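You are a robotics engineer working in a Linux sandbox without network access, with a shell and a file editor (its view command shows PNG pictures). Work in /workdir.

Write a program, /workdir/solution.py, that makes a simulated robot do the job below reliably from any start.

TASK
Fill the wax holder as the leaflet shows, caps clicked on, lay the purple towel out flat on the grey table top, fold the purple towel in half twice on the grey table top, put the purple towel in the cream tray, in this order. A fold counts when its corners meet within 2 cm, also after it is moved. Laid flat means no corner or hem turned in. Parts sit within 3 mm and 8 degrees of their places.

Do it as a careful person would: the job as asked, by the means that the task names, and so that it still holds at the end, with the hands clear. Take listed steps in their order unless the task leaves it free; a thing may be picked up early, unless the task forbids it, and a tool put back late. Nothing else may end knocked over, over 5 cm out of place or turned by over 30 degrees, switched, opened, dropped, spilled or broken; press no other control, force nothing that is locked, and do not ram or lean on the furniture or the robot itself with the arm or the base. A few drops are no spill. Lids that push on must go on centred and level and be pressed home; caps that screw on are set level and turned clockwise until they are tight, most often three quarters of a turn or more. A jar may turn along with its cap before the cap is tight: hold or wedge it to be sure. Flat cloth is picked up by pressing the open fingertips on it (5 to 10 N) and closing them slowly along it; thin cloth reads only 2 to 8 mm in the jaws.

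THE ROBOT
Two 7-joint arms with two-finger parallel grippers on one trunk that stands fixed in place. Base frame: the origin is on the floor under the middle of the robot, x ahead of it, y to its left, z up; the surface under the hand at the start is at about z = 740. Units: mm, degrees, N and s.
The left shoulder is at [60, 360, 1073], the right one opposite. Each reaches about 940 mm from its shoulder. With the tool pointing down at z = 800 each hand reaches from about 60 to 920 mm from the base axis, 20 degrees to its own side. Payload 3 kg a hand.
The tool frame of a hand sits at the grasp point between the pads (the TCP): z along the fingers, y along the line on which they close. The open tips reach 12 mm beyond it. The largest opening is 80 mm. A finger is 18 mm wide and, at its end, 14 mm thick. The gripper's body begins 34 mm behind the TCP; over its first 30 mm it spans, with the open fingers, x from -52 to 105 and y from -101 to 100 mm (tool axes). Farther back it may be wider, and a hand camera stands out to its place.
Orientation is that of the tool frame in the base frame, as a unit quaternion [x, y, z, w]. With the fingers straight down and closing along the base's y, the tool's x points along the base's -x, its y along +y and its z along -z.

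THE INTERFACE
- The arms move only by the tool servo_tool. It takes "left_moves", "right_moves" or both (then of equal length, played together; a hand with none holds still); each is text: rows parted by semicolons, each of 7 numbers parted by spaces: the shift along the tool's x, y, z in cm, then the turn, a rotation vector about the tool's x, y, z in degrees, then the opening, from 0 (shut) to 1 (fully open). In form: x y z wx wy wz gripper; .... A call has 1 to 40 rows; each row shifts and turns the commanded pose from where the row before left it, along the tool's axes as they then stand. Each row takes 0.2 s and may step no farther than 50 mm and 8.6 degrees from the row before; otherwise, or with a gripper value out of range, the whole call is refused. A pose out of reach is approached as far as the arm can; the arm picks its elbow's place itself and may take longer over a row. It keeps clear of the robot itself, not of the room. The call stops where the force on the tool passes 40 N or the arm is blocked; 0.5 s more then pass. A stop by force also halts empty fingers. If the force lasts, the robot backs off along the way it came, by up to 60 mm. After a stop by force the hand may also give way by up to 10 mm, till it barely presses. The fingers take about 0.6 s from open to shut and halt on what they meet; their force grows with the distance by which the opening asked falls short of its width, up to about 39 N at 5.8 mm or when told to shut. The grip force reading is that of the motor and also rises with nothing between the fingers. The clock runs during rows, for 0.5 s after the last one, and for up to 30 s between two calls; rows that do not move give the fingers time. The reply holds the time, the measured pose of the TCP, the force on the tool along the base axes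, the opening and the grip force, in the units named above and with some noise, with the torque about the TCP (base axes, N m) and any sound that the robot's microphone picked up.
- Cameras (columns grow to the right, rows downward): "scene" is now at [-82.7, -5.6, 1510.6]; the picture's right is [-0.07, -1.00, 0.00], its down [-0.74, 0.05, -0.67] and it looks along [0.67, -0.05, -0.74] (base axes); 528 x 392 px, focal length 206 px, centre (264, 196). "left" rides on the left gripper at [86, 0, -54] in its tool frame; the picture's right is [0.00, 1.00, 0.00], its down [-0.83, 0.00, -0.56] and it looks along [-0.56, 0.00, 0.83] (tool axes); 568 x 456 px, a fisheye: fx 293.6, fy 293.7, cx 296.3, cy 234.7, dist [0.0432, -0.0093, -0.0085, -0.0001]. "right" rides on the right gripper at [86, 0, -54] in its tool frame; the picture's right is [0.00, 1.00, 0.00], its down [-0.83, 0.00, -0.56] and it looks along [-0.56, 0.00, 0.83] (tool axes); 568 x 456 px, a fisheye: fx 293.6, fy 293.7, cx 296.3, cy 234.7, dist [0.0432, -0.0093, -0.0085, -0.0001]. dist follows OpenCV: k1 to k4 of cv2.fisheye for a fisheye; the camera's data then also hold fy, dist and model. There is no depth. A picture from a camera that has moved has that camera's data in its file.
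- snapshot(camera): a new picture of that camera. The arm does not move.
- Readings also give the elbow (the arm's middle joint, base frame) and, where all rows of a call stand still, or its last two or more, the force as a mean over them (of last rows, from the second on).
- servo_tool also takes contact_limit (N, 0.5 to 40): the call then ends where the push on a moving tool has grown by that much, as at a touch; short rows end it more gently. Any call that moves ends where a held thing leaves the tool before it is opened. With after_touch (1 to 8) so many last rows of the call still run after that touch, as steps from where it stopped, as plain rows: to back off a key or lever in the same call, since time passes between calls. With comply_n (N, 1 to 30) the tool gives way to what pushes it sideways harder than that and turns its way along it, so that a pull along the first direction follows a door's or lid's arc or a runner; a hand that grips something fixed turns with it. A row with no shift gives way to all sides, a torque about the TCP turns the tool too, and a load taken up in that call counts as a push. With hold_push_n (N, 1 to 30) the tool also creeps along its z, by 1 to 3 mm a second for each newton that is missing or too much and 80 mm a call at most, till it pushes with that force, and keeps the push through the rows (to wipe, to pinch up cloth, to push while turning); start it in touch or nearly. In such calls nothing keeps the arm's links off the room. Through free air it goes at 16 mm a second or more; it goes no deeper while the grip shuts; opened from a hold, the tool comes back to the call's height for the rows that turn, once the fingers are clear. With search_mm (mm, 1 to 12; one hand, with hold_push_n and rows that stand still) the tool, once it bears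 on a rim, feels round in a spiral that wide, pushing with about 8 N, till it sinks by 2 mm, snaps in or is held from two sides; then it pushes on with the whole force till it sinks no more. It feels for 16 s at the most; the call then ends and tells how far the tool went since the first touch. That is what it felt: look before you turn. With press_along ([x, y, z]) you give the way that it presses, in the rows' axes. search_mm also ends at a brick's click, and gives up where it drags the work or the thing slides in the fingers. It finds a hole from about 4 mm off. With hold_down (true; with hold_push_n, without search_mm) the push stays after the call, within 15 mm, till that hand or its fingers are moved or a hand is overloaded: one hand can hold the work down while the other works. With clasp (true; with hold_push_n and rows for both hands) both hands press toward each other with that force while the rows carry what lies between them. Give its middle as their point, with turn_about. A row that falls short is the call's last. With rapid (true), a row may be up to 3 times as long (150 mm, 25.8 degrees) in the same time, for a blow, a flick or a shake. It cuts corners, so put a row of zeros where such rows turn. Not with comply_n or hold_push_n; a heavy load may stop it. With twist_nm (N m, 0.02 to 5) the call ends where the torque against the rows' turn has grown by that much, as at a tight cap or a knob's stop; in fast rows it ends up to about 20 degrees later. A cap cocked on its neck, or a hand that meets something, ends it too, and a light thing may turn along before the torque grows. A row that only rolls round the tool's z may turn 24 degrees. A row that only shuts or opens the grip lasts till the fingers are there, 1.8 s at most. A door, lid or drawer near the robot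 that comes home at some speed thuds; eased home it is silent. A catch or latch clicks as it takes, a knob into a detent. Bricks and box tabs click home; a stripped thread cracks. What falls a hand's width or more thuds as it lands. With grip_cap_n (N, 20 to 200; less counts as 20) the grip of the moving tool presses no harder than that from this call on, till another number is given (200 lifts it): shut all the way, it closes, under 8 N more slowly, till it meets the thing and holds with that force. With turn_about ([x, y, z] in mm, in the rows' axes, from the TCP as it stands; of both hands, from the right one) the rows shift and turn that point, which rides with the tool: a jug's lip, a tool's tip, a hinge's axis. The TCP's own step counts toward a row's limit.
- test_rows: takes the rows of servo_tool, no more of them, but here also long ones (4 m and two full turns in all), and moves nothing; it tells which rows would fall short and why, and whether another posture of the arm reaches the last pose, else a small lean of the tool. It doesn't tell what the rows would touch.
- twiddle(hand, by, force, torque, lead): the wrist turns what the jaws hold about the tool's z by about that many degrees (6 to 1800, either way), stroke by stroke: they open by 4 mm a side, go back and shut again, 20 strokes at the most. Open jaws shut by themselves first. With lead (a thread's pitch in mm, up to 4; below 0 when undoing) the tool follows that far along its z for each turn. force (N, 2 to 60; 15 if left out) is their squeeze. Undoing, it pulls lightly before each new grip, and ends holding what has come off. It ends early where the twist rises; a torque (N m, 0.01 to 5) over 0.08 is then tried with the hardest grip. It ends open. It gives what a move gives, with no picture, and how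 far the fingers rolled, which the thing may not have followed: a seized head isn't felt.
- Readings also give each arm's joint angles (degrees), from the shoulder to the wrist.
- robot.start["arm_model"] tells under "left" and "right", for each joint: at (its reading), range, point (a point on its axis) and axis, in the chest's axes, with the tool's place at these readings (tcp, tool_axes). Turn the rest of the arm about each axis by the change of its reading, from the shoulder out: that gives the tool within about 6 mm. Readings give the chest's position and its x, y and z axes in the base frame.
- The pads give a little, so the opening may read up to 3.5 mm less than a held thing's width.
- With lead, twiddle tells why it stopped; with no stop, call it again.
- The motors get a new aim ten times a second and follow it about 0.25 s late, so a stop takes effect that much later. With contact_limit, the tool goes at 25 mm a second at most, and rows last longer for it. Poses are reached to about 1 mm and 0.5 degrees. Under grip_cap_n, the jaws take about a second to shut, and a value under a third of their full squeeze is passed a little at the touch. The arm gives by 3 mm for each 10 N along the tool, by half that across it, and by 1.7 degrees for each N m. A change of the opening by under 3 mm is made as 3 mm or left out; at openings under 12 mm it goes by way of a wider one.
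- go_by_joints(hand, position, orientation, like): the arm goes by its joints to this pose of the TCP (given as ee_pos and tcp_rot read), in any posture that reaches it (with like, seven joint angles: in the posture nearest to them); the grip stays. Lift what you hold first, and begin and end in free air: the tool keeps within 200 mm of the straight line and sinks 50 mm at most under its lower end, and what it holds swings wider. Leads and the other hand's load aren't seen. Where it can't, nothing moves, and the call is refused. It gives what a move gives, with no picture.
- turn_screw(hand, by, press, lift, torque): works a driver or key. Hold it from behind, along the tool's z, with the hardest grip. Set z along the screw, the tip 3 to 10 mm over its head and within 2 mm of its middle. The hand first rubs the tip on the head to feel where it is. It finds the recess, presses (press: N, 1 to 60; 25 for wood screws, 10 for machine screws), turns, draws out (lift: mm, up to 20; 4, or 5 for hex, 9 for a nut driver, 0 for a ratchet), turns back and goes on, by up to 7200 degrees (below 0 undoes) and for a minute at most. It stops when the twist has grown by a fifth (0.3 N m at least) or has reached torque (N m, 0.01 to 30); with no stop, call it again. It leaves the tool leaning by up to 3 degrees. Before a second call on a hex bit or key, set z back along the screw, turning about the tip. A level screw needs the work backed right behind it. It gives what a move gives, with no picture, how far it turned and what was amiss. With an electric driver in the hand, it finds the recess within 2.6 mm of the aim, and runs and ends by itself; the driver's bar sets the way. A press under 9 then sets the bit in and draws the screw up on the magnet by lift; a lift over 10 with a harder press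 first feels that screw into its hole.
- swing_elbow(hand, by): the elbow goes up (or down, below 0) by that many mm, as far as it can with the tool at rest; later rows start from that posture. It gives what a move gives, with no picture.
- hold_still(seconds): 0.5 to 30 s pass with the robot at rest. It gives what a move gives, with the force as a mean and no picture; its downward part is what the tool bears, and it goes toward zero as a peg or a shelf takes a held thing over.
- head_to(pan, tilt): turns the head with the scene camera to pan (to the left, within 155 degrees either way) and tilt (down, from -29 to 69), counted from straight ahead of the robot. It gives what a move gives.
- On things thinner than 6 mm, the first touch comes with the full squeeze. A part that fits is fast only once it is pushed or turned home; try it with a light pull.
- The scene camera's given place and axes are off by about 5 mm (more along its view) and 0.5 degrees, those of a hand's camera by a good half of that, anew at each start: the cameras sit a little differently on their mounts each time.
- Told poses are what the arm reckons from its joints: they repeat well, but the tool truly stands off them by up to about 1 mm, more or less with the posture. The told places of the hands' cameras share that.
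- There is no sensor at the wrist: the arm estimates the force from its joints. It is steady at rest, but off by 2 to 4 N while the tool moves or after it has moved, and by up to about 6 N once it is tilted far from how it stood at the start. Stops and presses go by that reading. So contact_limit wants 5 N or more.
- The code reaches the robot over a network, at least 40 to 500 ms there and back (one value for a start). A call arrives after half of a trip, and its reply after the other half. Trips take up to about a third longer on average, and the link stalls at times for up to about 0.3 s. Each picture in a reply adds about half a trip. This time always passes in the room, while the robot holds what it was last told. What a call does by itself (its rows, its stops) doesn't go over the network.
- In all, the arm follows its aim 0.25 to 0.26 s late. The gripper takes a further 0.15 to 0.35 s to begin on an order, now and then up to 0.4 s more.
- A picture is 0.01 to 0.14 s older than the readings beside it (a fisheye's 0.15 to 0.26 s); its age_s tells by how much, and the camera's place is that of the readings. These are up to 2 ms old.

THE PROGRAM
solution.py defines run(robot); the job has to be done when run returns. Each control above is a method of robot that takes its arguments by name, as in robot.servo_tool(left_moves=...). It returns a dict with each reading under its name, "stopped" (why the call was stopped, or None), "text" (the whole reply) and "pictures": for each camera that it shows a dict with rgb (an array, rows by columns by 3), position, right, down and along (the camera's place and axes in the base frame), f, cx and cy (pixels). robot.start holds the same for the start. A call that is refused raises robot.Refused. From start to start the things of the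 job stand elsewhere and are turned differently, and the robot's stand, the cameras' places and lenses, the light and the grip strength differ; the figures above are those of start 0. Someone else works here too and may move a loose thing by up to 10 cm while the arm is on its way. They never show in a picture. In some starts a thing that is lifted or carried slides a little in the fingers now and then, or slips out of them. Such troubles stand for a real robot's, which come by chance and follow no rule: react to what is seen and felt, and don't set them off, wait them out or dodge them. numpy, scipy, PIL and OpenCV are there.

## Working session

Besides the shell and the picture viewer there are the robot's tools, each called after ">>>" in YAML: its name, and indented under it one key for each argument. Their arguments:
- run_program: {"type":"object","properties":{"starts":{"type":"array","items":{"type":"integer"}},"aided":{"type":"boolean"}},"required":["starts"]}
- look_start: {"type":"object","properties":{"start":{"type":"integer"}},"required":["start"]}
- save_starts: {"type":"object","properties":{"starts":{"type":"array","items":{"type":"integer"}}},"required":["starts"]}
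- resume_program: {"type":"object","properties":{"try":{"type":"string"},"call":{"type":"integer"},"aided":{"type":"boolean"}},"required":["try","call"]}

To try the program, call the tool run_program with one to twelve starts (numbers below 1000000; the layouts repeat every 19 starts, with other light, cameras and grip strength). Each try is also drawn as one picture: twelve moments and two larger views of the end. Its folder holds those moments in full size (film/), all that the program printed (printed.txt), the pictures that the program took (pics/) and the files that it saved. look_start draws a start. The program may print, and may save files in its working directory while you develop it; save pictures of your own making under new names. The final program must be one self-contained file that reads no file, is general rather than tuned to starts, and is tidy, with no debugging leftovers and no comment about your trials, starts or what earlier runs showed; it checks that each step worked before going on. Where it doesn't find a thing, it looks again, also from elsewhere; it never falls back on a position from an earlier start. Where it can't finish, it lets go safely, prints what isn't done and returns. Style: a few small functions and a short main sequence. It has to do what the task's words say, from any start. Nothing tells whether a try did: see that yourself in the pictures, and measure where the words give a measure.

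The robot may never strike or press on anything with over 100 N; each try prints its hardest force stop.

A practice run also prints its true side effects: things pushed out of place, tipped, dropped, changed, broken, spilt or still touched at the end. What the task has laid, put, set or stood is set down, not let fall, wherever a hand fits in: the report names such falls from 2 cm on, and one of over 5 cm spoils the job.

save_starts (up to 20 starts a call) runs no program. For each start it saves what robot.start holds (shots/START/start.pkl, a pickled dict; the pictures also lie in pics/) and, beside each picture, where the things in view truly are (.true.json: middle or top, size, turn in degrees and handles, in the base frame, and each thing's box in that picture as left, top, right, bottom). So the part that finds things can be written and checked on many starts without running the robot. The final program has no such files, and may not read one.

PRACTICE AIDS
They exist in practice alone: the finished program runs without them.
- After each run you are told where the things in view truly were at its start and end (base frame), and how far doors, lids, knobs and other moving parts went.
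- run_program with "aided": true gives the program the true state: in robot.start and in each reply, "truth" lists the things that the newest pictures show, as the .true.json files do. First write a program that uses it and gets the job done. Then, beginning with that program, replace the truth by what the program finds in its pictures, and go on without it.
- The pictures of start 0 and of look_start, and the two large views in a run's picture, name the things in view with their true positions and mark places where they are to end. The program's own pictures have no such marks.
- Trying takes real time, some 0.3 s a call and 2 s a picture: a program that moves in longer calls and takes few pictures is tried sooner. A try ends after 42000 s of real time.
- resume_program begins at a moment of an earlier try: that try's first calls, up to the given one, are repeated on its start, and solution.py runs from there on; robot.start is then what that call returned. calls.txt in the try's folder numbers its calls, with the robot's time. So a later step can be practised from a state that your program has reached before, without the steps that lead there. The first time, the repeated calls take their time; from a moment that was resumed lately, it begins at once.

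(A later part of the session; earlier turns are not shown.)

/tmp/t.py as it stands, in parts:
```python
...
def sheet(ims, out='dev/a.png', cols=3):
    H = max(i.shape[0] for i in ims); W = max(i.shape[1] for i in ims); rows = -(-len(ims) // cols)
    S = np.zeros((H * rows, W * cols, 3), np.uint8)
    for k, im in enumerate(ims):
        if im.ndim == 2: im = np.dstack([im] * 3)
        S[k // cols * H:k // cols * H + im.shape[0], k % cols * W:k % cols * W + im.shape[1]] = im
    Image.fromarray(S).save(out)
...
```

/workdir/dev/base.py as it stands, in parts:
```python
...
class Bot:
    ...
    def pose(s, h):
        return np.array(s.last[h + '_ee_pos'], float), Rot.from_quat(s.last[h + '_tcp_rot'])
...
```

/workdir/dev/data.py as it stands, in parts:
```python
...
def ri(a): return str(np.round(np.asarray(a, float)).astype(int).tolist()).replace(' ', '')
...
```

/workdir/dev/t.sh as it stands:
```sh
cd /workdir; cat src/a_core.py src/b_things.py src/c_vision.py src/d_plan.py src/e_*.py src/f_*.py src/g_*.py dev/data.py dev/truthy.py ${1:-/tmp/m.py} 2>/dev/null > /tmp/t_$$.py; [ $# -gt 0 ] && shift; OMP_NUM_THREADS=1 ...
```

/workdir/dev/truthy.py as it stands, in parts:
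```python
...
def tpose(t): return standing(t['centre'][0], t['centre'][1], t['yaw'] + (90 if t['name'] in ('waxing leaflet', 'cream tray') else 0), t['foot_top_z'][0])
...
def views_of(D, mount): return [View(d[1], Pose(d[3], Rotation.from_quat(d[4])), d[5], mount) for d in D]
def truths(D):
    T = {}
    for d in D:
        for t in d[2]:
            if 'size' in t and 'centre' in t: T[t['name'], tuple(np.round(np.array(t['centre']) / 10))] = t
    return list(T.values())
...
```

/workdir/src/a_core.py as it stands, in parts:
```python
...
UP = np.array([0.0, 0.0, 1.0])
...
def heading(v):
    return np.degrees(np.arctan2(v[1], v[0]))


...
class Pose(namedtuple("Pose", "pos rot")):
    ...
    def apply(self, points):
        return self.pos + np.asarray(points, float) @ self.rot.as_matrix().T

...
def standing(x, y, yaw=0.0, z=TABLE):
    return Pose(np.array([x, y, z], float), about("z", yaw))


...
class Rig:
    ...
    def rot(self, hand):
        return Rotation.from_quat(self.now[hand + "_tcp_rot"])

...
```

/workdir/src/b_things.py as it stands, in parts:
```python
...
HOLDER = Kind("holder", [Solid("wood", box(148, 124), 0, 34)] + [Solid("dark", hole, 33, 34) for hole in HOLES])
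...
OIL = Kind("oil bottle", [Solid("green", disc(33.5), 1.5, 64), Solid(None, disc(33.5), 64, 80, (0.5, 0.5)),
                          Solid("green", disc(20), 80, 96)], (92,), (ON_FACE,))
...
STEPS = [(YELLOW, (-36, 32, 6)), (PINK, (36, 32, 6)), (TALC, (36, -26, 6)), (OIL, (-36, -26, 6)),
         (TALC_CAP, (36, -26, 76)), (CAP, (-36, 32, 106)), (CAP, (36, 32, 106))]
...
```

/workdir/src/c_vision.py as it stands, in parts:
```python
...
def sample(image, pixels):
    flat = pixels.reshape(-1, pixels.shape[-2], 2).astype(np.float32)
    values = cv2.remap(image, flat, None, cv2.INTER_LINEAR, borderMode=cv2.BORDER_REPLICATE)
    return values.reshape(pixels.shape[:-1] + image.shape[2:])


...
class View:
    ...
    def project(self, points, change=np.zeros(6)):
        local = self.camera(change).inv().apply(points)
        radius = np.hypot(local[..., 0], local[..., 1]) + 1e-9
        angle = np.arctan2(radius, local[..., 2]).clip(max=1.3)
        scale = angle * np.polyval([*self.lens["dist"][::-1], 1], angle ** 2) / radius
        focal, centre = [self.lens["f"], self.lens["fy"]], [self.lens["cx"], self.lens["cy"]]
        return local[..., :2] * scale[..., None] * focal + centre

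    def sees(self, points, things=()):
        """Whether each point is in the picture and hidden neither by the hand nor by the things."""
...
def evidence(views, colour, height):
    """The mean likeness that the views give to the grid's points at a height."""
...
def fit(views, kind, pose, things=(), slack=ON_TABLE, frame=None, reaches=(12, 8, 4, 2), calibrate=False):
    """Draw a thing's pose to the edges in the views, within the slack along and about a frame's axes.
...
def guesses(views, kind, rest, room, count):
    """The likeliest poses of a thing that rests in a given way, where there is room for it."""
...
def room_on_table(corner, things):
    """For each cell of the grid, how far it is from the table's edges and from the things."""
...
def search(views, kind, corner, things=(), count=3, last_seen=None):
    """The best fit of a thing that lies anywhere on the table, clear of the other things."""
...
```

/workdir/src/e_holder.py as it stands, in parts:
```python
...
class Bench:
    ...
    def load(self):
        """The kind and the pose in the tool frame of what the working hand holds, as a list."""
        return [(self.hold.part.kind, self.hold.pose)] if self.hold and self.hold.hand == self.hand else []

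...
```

View /workdir/dev/a.png

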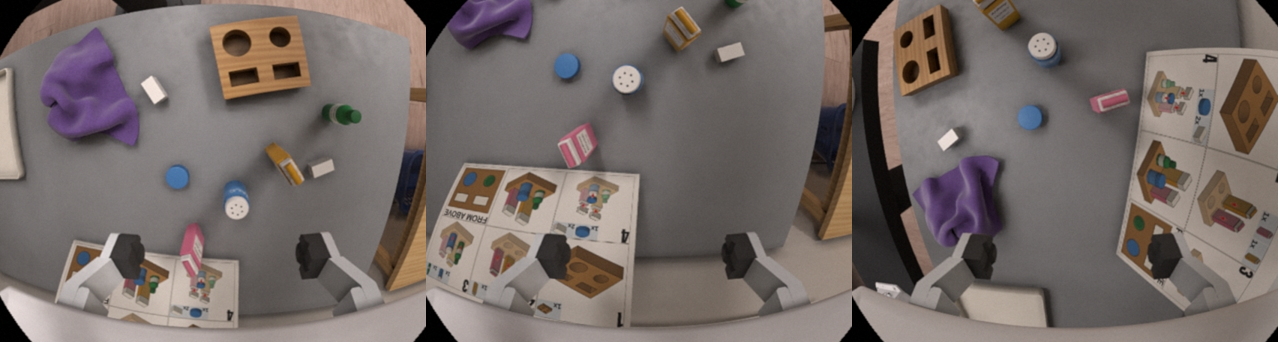

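```bash
cd /workdir && python3 - <<'E'
import glob,re,collections
S=collections.defaultdict(list)
for f in sorted(glob.glob('runs/*/log.txt')):
    if int(f[5:8])<40: continue
    L=open(f).read().split('\n'); seen=set()
    if not any('calibrated' in l for l in L[:80]): continue
    for l in L[:80]:
        m=re.search(r'# search \S+ (.*?) \[.* sc ([\d.]+)',l)
        if m and m[1] not in seen: seen.add(m[1]); S[m[1]].append((float(m[2]),f[5:8]+f[-12:-8]))
for k,v in S.items(): v.sort(); print(k,len(v),'med',v[len(v)//2][0],v[:7])
E
cat > /tmp/m.py <<'E'
done=set();R=[]
for fo in sorted(glob.glob('runs/*')):
    s=fo.split('start')[-1]
    if int(fo[5:8])<40 or s in done: continue
    try: D=[pickle.load(open(fo+'/d%03d.pkl'%k,'rb')) for k in (1,2,3,4)]
    except Exception: continue
    if len(D[0])<7 or abs(D[0][3][0]-540)>5: continue
    T={t['name']:t for t in truths(D)}
    if 'yellow wax cartridge' not in T or T['yellow wax cartridge']['centre'][2]!=800: continue
    done.add(s); row=[]
    V=views_of(D,np.zeros(6))
    for n,pts in (('yellow wax cartridge',[[x,0,z] for x in (-12,0,12) for z in range(10,95,8)]),('wooden holder',[[x,y,34] for x in (-65,0,65) for y in range(-50,51,10)])):
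        P=tpose(T[n]).apply(pts); H=[]
        for v in V:
            ok=v.sees(P)
            if ok.any(): H.append(cv2.cvtColor(sample(v.soft,v.project(P[ok]))[None],cv2.COLOR_RGB2HSV)[0])
        H=np.concatenate(H); H=H[(H[:,1]>0.3)&(H[:,0]<70)]
        row+=[*np.percentile(H[:,0],[15,50,85]),*(100*np.percentile(H[:,1],[15,50,85]))]
    R.append((s,row))
A=np.array([r[1] for r in R]); print(len(A))
for p in (0,5,50,95,100): print(p,ri(np.percentile(A,p,axis=0)))
print([(s,ri(r)) for s,r in R if s=='397'])
E
sh dev/t.sh
```

```text
leaflet 71 med 0.59 [(0.37, '049t189'), (0.37, '110t351'), (0.38, '110t358'), (0.39, '057t195'), (0.39, '110t353'), (0.42, '097t258'), (0.43, '083t258')]
holder 71 med 0.64 [(0.37, '110t358'), (0.38, '112t372'), (0.42, '049t189'), (0.42, '057t195'), (0.47, '048t152'), (0.47, '049t176'), (0.47, '110t351')]
pink cartridge 71 med 0.73 [(0.66, '112t363'), (0.67, '048t165'), (0.68, '112t369'), (0.69, '048t152'), (0.69, '048t160'), (0.69, '079t242'), (0.69, '080t234')]
yellow cartridge 71 med 0.48 [(0.22, '083t253'), (0.23, '102t329'), (0.29, '105t329'), (0.3, '112t362'), (0.35, '114t397'), (0.38, '049t183'), (0.39, '074t221')]
oil bottle 71 med 0.6 [(0.52, '102t338'), (0.53, '048t152'), (0.53, '049t189'), (0.53, '074t209'), (0.53, '105t323'), (0.53, '110t355'), (0.53, '114t393')]
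talc shaker 71 med 0.75 [(0.4, '114t397'), (0.43, '112t368'), (0.6, '110t358'), (0.6, '110t360'), (0.62, '049t183'), (0.62, '114t392'), (0.63, '110t350')]
cartridge cap 71 med 0.98 [(0.96, '049t189'), (0.97, '048t160'), (0.97, '049t183'), (0.97, '079t242'), (0.97, '080t242'), (0.97, '105t309'), (0.97, '110t353')]
talc cap 71 med 0.95 [(0.56, '112t368'), (0.72, '112t362'), (0.91, '074t221'), (0.91, '110t359'), (0.91, '114t389'), (0.92, '049t183'), (0.92, '110t360')]
65
0 [33,35,37,33,57,71,29,30,30,35,40,47]
5 [35,37,38,35,62,72,29,30,31,37,43,48]
50 [36,38,39,46,69,81,30,31,32,42,46,53]
95 [38,39,40,67,83,88,31,32,33,48,53,56]
100 [39,40,41,71,86,90,32,32,33,51,55,58]
[('397', '[35,37,38,49,64,73,30,31,32,41,44,47]')]
```

```bash
cd /workdir && grep -n "look d\|search.*oil\|slipped" runs/114_start395/log.txt | tail -24 | awk '{printf "%s ", $4} END {print ""}'; cat > /tmp/m.py <<'E'
fs=sorted(glob.glob('runs/114_start395/d*.pkl'))[-17:-7]
D=[pickle.load(open(f,'rb')) for f in fs]; V=views_of(D,D[0][6])
print([t for t in truths(D) if 'oil' in t['name']])
corner=np.array([285.,690]); H=standing(488,534,6)
things=[(HOLDER,H)]+[(k,H*standing(s[0],s[1],0,s[2])) for k,s in STEPS[:3]]
room=room_on_table(corner,things)
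for rest in OIL.rests:
    for g in guesses(V,OIL,rest,room,3):
        F=fit(V,OIL,g,things,reaches=(12,8,4)); print(ri(g.apply(OIL.middle)),ri(heading(g.rot.apply(UP))),'->',ri(F.pose.apply(OIL.middle)),ri(heading(F.pose.rot.apply(UP))),'%.2f'%F.score,F.seen)
ims=[]
for v in V:
    c=v.project(np.array([[589,458,757.]]))[0]; ims.append(cv2.resize(cv2.getRectSubPix(v.rgb.clip(0,255).astype(np.uint8),(150,150),tuple(c)),(300,300)))
for c,h in (('green',8),('green',22),('white',8),('white',22)):
    e=evidence(V,c,h)[75:150,250:325]; ims.append(cv2.resize((e*200).clip(0,255).astype(np.uint8),(300,300)))
sheet(ims,cols=5)
E
sh dev/t.sh
```

```text
d025 d026 d027 d028 RAISED d029 d030 d031 d032 d033 d034 d035 d036 d037 d038 1.6s d039 d040 d041 d042 d043 d044 d045 0.9s 
[{'name': 'green oil bottle', 'centre': [589.0, 458.0, 757.0], 'size': [34.0, 34.0, 96.0], 'yaw': -65.0, 'tilt': 90, 'foot_top_z': [733.0, 781.0]}]
[560,444,788] 0 -> [561,444,788] 0 0.19 679
[616,468,788] 0 -> [614,471,788] 0 0.15 661
[800,28,788] 0 -> [808,28,788] 0 0.07 617
[547,436,756] -150 -> [535,432,756] -155 0.30 688
[573,452,756] 30 -> [569,448,756] 25 0.31 663
[607,464,756] -150 -> [611,470,756] -145 0.18 671
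[633,480,756] 30 -> [641,482,756] 26 0.14 643
[444,129,756] -90 -> [444,129,756] -90 0.00 608
[444,159,756] 90 -> [444,159,756] 90 0.00 657
```

View /workdir/dev/a.png

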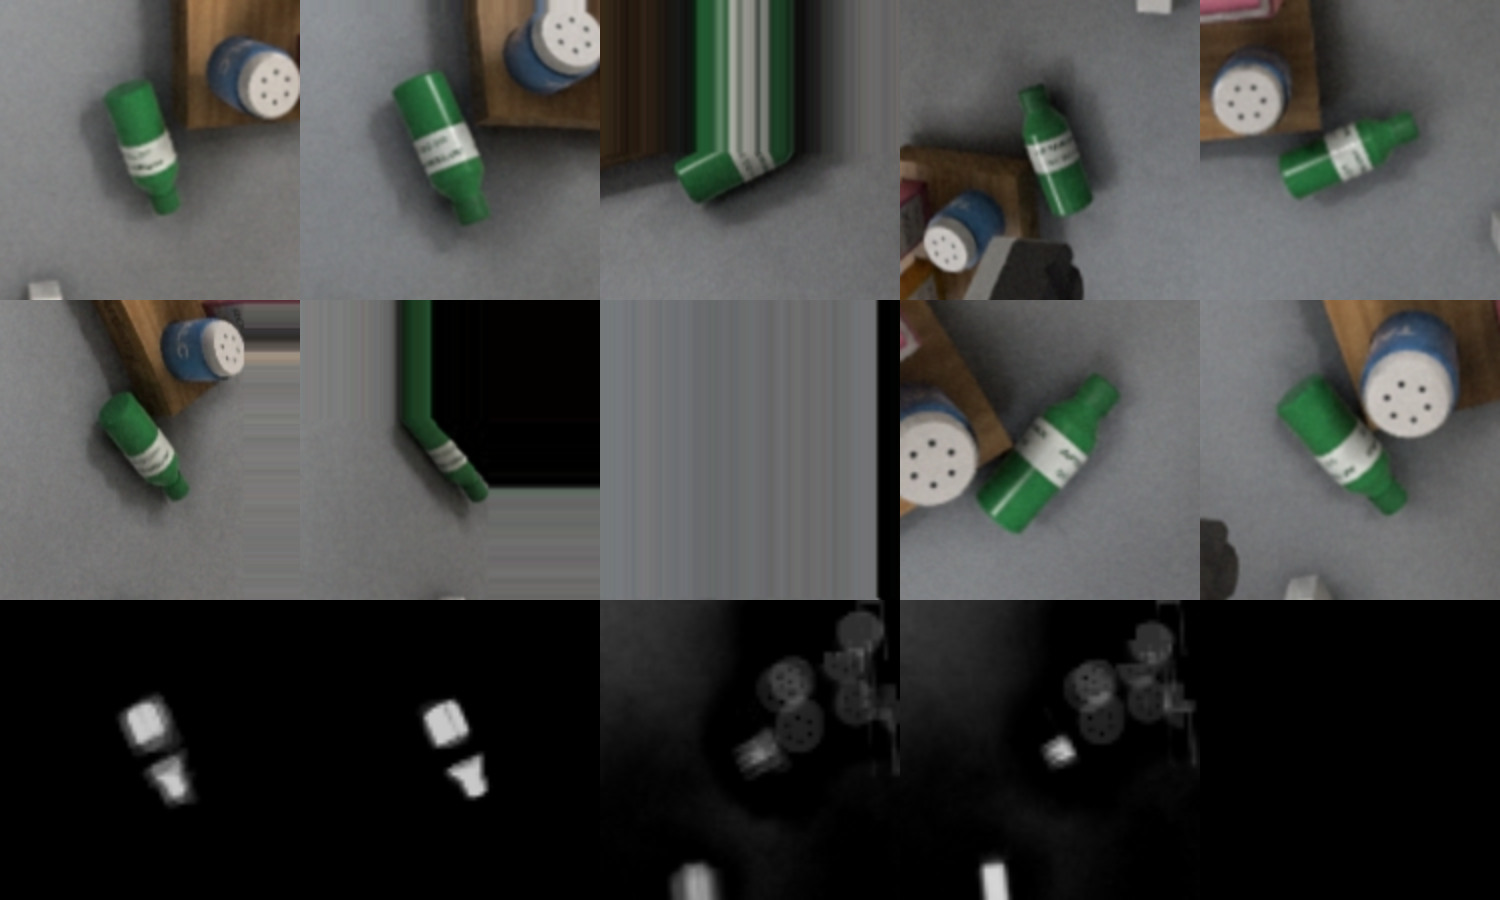

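```bash
cd /workdir && wc -l src/*.py && cat src/a_core.py src/b_things.py
```

```text
  247 src/a_core.py
  122 src/b_things.py
  269 src/c_vision.py
  133 src/d_plan.py
  494 src/e_holder.py
   91 src/f_sight.py
  344 src/f_towel.py
  246 src/f_wfold.py
   30 src/g_main.py
 1976 total
"""Fill the wax holder, then lay the towel flat, fold it twice and put it in the tray.

Lengths are in mm and angles in degrees, in the robot's base frame.
"""
from collections import namedtuple
from contextlib import contextmanager
from functools import lru_cache
from itertools import product

import cv2
import numpy as np
from scipy import ndimage
from scipy.spatial import cKDTree
from scipy.spatial.transform import Rotation

TABLE = 740.0
TABLE_SIZE = np.array([730.0, 1380.0])
ABOVE_PARTS = 884.0
HIGH = 1060.0  # the fingers clear all that stands on the table
UP = np.array([0.0, 0.0, 1.0])
DOWN = Rotation.from_quat([0, 1, 0, 0])
SIDE = {"left": 1, "right": -1}
OTHER = {"left": "right", "right": "left"}
SHOULDER = {hand: np.array([60.0, 360.0 * side, 1073.0]) for hand, side in SIDE.items()}
PLAIN_POSTURE = [0, 0, 0, 130, 0, 55, 0]
WRIST_RADIUS = 78.0
LEAST_REACH = 222.0  # from the shoulder to the wrist, with the elbow all but fully bent


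class Failed(Exception):
    """A step that could not be done."""


class Surprise(Exception):
    """Something is not as it was last seen; a fresh look may put it right."""


@contextmanager
def looking_again():
    """Give up the steps in hand at a surprise, and say why."""
    try:
        yield
    except Surprise as surprise:
        print("looking again:", surprise)


# ---------------------------------------------------------------- geometry

def about(axis, angle):
    return Rotation.from_euler(axis, angle, degrees=True)


def facing(yaw=0.0, tilt=0.0, roll=0.0):
    """Fingers down and turned by yaw; tilt swings them away from the camera, roll to the tool's y."""
    return about("z", yaw) * DOWN * about("y", -tilt) * about("x", -roll)


def unit(v):
    return np.asarray(v, float) / (np.linalg.norm(v) + 1e-12)


def at(xy, z):
    return np.array([xy[0], xy[1], z], float)


def heading(v):
    return np.degrees(np.arctan2(v[1], v[0]))


def wrap(angle, period=360.0):
    return (angle + period / 2) % period - period / 2


class Pose(namedtuple("Pose", "pos rot")):
    """A frame: where its origin is and how it is turned."""

    def __mul__(self, other):
        return Pose(self.apply(other.pos), self.rot * other.rot)

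    def apply(self, points):
        return self.pos + np.asarray(points, float) @ self.rot.as_matrix().T

    def inv(self):
        return Pose(-self.rot.inv().apply(self.pos), self.rot.inv())

    def raised(self, by):
        return Pose(self.pos + by * UP, self.rot)

    def near(self, other, distance, angle):
        return (np.linalg.norm(self.pos - other.pos) < distance
                and np.degrees((self.rot.inv() * other.rot).magnitude()) < angle)

    def tilt(self):
        return np.degrees(np.arccos(np.clip(self.rot.apply(UP)[2], -1, 1)))


def standing(x, y, yaw=0.0, z=TABLE):
    return Pose(np.array([x, y, z], float), about("z", yaw))


def lying(pose):
    return bool(45 < pose.tilt() < 135)


def nudge(change):
    """The frame for a shift in mm and a turn in degrees."""
    return Pose(np.array(change[:3], float), Rotation.from_rotvec(change[3:], degrees=True))


def lean_and_yaw(hand, pos, rot):
    """Split an orientation into a lean and the yaw that lies within the wrist's range."""
    axis = rot.apply(UP)
    lean = np.cross(-UP, axis)
    lean *= np.arctan2(np.linalg.norm(lean), -axis[2]) / (np.linalg.norm(lean) + 1e-12)
    yaw = heading((Rotation.from_rotvec(-lean) * rot).apply([-1, 0, 0]))
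    middle = heading(pos - SHOULDER[hand]) - 45 * SIDE[hand]
    return lean, middle + wrap(yaw - middle)


# ---------------------------------------------------------------- arms

Way = namedtuple("Way", "pos rot opening", defaults=(None, None, None))


def wrist_of(hand, tool):
    """Where the wrist is for a pose of the tool, counted from the shoulder."""
    axis, offset = tool.rot.apply(UP), tool.pos - SHOULDER[hand]
    return offset - 207 * axis - 88 * unit(np.cross(axis, np.cross(UP, offset)))


def uncramped(hand, way):
    """A way, shifted away from the shoulder if the elbow can't bend enough for it."""
    wrist = wrist_of(hand, way)
    short = np.sqrt(max(0, LEAST_REACH ** 2 - wrist[2] ** 2)) - np.linalg.norm(wrist[:2])
    return way._replace(pos=way.pos + max(0, short) * unit(at(wrist, 0)))


def path(hand, start, ways, step, turn, least_rows=1):
    """Poses, one for each row, that lead from the start through the ways."""
    poses = [start]
    for way in ways:
        last = poses[-1]
        way = Way(*(old if new is None else new for old, new in zip(last, way)))
        lean, yaw = lean_and_yaw(hand, last.pos, last.rot)
        to_lean, to_yaw = lean_and_yaw(hand, way.pos, way.rot)
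        angle = abs(to_yaw - yaw) + np.degrees(np.linalg.norm(to_lean - lean))
        rows = int(np.ceil(max(np.linalg.norm(way.pos - last.pos) / step, angle / turn, least_rows)))
        for s in np.arange(1, rows + 1) / rows:
            rot = Rotation.from_rotvec(lean + s * (to_lean - lean)) * facing(yaw + s * (to_yaw - yaw))
            poses.append(Way(last.pos + s * (way.pos - last.pos), rot, way.opening))
    return poses[1:]


class Rig:
    """The robot, with its latest readings and the corrections for its hand cameras."""

    def __init__(self, robot):
        self.robot = robot
        self.now = robot.start
        self.opening = {hand: self.width(hand) for hand in SIDE}
        self.mount = {hand: np.zeros(6) for hand in SIDE}

    def pos(self, hand):
        return np.array(self.now[hand + "_ee_pos"], float)

    def rot(self, hand):
        return Rotation.from_quat(self.now[hand + "_tcp_rot"])

    def width(self, hand):
        return self.now[hand + "_grip_width"]

    def holds(self, hand):
        """Whether the jaws were told to shut and have something between them."""
        return self.opening[hand] == 0 and 0.8 < self.width(hand) < 50

    def tool(self, hand):
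        return Pose(self.pos(hand), self.rot(hand))

    def heard(self, sound):
        return any(line.startswith("heard") and sound in line for line in self.now["text"].splitlines())

    def wait(self, seconds):
        self.now = self.robot.hold_still(seconds=seconds)

    def look(self, hand):
        self.wait(0.5)
        picture = self.robot.snapshot(camera=hand)["pictures"][hand]
        return View(picture, self.tool(hand), self.width(hand), self.mount[hand])

    def paths(self, ways, step, turn):
        """For each hand the poses that lead through its ways; the hands arrive at each way together."""
        poses = {hand: [Way(*self.tool(hand), self.opening[hand])] for hand in ways}
        for stops in zip(*ways.values()):
            rows = max(len(path(hand, poses[hand][-1], [stop], step, turn)) for hand, stop in zip(ways, stops))
            for hand, stop in zip(ways, stops):
                poses[hand] += path(hand, poses[hand][-1], [stop], step, turn, rows)
        return {hand: [uncramped(hand, pose) for pose in poses[hand][1:]] for hand in ways}

    def rows(self, hand, poses):
        pos, rot, rows = self.pos(hand), self.rot(hand), []
        for pose in poses:
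            shift = rot.inv().apply(pose.pos - pos) / 10
            turn = (rot.inv() * pose.rot).as_rotvec(degrees=True)
            rows.append(" ".join("%.4f" % v for v in (*shift, *turn, np.clip(pose.opening / 80, 0, 1))))
            pos, rot = pose.pos, pose.rot
        return "; ".join(rows)

    def move(self, ways, step=34, turn=8, **limits):
        """Play the ways of one or both hands; tell whether all of them were reached."""
        goals = self.paths(ways, step, turn)
        for first in range(0, max(map(len, goals.values())), 40):
            part = {hand: poses[first:first + 40] for hand, poses in goals.items()}
            self.now = self.robot.servo_tool(
                **{hand + "_moves": self.rows(hand, part[hand]) for hand in part}, **limits)
            self.opening.update({hand: part[hand][-1].opening for hand in part})
            if self.now["stopped"] or not all(self.tool(hand).near(part[hand][-1], 8, 4) for hand in part):
                return False
        return True

    def stay(self, hands, opening=None, rows=1, **limits):
        """Rows that stand still, to work the jaws or to press."""
        for hand in hands:
            self.opening[hand] = self.opening[hand] if opening is None else opening
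        self.now = self.robot.servo_tool(**{
            hand + "_moves": "; ".join(["0 0 0 0 0 0 %.4f" % min(self.opening[hand] / 80, 1)] * rows)
            for hand in hands}, **limits)
        return not self.now["stopped"]

    def can(self, hand, ways):
        """Whether the arm could follow the ways from its present posture."""
        rows = self.rows(hand, self.paths({hand: ways}, 400, 90)[hand])
        try:
            return "fall short" not in self.robot.test_rows(**{hand + "_moves": rows})["text"]
        except self.robot.Refused:
            return False

    def wound(self, hand, allowed=30):
        """Whether the elbow has wandered far from its plain posture, or the wrist has turned over."""
        joints = self.now[hand + "_joint angles"]
        return abs(joints[2]) > allowed or abs(joints[4]) > 100

    def unwind(self, hand):
        try:
            self.now = self.robot.go_by_joints(hand=hand, position=self.pos(hand).tolist(), like=PLAIN_POSTURE,
                                               orientation=self.rot(hand).as_quat().tolist())
        except self.robot.Refused:
            pass


# ---------------------------------------------------------------- things

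def box(length, width, x=0.0, y=0.0):
    return np.array([[1, 1], [-1, 1], [-1, -1], [1, -1]]) * [length / 2, width / 2] + [x, y]


def disc(diameter, x=0.0, y=0.0):
    angles = np.radians(np.arange(0, 360, 11.25))
    return np.c_[np.cos(angles), np.sin(angles)] * diameter / 2 + [x, y]


def between(start, end, spacing):
    count = int(np.ceil(np.linalg.norm(end - start) / spacing))
    return start + (np.arange(count)[:, None] + 0.5) / count * (end - start)


class Solid:
    """A convex body of one colour, drawn between an outline at its foot and one at its top."""

    def __init__(self, colour, outline, foot, top, taper=(1, 1), lean=0):
        self.colour, self.outline, self.foot, self.top, self.taper = colour, outline, foot, top, taper
        count, middle = len(outline), outline.mean(0)
        low = np.c_[outline, [foot] * count]
        high = np.c_[middle + (outline - middle) * taper + [lean, 0], [top] * count]
        walls = np.cross(np.roll(low, -1, 0) - low, high - low)
        self.normals = np.r_[walls / np.linalg.norm(walls, axis=1)[:, None], [-UP, UP]]
        self.offsets = (self.normals * np.r_[low, low[:1], high[:1]]).sum(1)
        self.corners = np.r_[low, high]
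        edges = [edge for i in range(count) for edge in (
            (low[i - 1], low[i], (i - 1) % count, count), (high[i - 1], high[i], (i - 1) % count, count + 1),
            (low[i], high[i], (i - 1) % count, i))]
        spacing = max(4, np.ptp(outline) / 50)
        marks = [(point, a, b) for start, end, a, b in edges for point in between(start, end, spacing)]
        self.marks = np.array([mark[0] for mark in marks])
        self.faces = np.array([mark[1:] for mark in marks])

    def shifted(self, by):
        return Solid(self.colour, self.outline + by[:2], self.foot + by[2], self.top + by[2], self.taper)

    def depth(self, points):
        """How far the points lie inside."""
        return (self.offsets - points @ self.normals.T).min(-1)

    def blocks(self, eye, points):
        """Whether the body stands between the eye and each point."""
        rate = (points - eye) @ self.normals.T
        share = (self.offsets - 0.3 - self.normals @ eye) / np.where(abs(rate) < 1e-9, 1e-9, rate)
        return np.where(rate < 0, share, 0).max(1) < np.where(rate > 0, share, 1).min(1).clip(max=1)


class Kind:
    """A sort of thing: its solids, the heights to grip it at and the other ways it may lie."""

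    def __init__(self, name, solids, grips=(), falls=()):
        self.name, self.solids, self.grips = name, solids, grips
        self.hollow, self.in_shade = name.endswith("cap"), self
        self.height = max(solid.top for solid in solids)
        self.round = len(solids[0].outline) > 4
        self.spins = range(0, 360, 15 if self.round else 180)
        self.skin = thinned(np.concatenate([np.r_[s.corners, s.marks, faces_of(s)] for s in solids]))
        self.middle = self.height / 2 * UP
        self.rests = [standing(0, 0)] + [self.resting(rot) for rot in falls]

    def resting(self, rot):
        return Pose(at(-rot.apply(self.solids[0].corners.mean(0)), TABLE - rot.apply(self.skin)[:, 2].min()), rot)


def faces_of(solid):
    """Points spread over the walls of a solid."""
    low, high = np.split(solid.corners, 2)
    rings = [low + s * (high - low) for s in np.linspace(0, 1, int((solid.top - solid.foot) / 14) + 2)]
    return np.concatenate([between(ring[i - 1], ring[i], 14) for ring in rings for i in range(len(ring))])


def thinned(points):
    return points[np.sort(np.unique(np.round(points / 7), axis=0, return_index=True)[1])]


def cartridge(colour):
    solids = [Solid(colour, box(43.4, 22.6), 0.3, 100), Solid("white", box(39.5, 18), 100, 114),
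              Solid(colour, box(34, 11), 114, 120, (1, 0.6))]
    return Kind(colour + " cartridge", solids, (93, 99), (ON_FACE, ON_SIDE))


ON_FACE, ON_SIDE, UPSIDE_DOWN = about("x", 90), about("y", 90), about("x", 180)
HOLES = [box(46.4, 25.4, -36, 32), box(46.4, 25.4, 36, 32), disc(36.4, -36, -26), disc(46.4, 36, -26)]
HOLDER = Kind("holder", [Solid("wood", box(148, 124), 0, 34)] + [Solid("dark", hole, 33, 34) for hole in HOLES])
YELLOW, PINK = cartridge("yellow"), cartridge("pink")
TALC = Kind("talc shaker", [Solid("blue", disc(44), 1.5, 70), Solid("white", disc(37.5), 70, 81)], (60, 66, 83), (ON_FACE,))
OIL = Kind("oil bottle", [Solid("green", disc(33.5), 1.5, 64), Solid(None, disc(33.5), 64, 80, (0.5, 0.5)),
                          Solid("green", disc(20), 80, 96)], (92,), (ON_FACE,))
TALC_CAP = Kind("talc cap", [Solid("blue", disc(44), 0, 16.5)], (14,), (ON_FACE,))
CAP = Kind("cartridge cap", [Solid("white", box(44, 23), 0, 26)], (16, 19), (ON_FACE, ON_SIDE))
CAP.in_shade = Kind("cartridge cap", [Solid("shaded", box(44, 23), 0, 26)])
CAP.rim = Kind("rim", [Solid("rim", box(42.5, 21.5), 0, 26)])
CAP.rim.rests = [CAP.resting(UPSIDE_DOWN)]
TALC_CAP.rim = Kind("rim", [Solid("rim", disc(42.5), 0, 16.5)])
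TRAY = Kind("tray", [Solid("white", box(275, 235), 0, 28)])
LEAFLET = Kind("leaflet", [Solid("white", box(193, 420), 0, 265, (0.02, 1), 54)])

# The leaflet's steps: each part with its place in the holder's frame.
STEPS = [(YELLOW, (-36, 32, 6)), (PINK, (36, 32, 6)), (TALC, (36, -26, 6)), (OIL, (-36, -26, 6)),
         (TALC_CAP, (36, -26, 76)), (CAP, (-36, 32, 106)), (CAP, (36, 32, 106))]

# The hand as boxes (lowest corner, highest corner) in the tool frame: palm, back, camera, wrist.
BODY = np.array([[[-22, -102, -112], [22, 102, -34]], [[-52, -18, -86], [0, 18, -44]],
                 [[0, -22, -100], [106, 22, -37]], [[-55, -90, -230], [55, 90, -104]]], float)


def fingers(opening):
    half = opening / 2
    one = np.array([[[-9, half, -6], [9, half + 14, 12]], [[-11, half + 4, -34], [11, half + 27, -6]]])
    return np.concatenate([one, np.sort(one * [1, -1, 1], axis=1)])


def block(low, high):
    return Solid(None, box(*(high - low)[:2], *(high + low)[:2] / 2), low[2], high[2])


HAND = Kind("hand", [block(low - 8, high + 8) for low, high in BODY])
```

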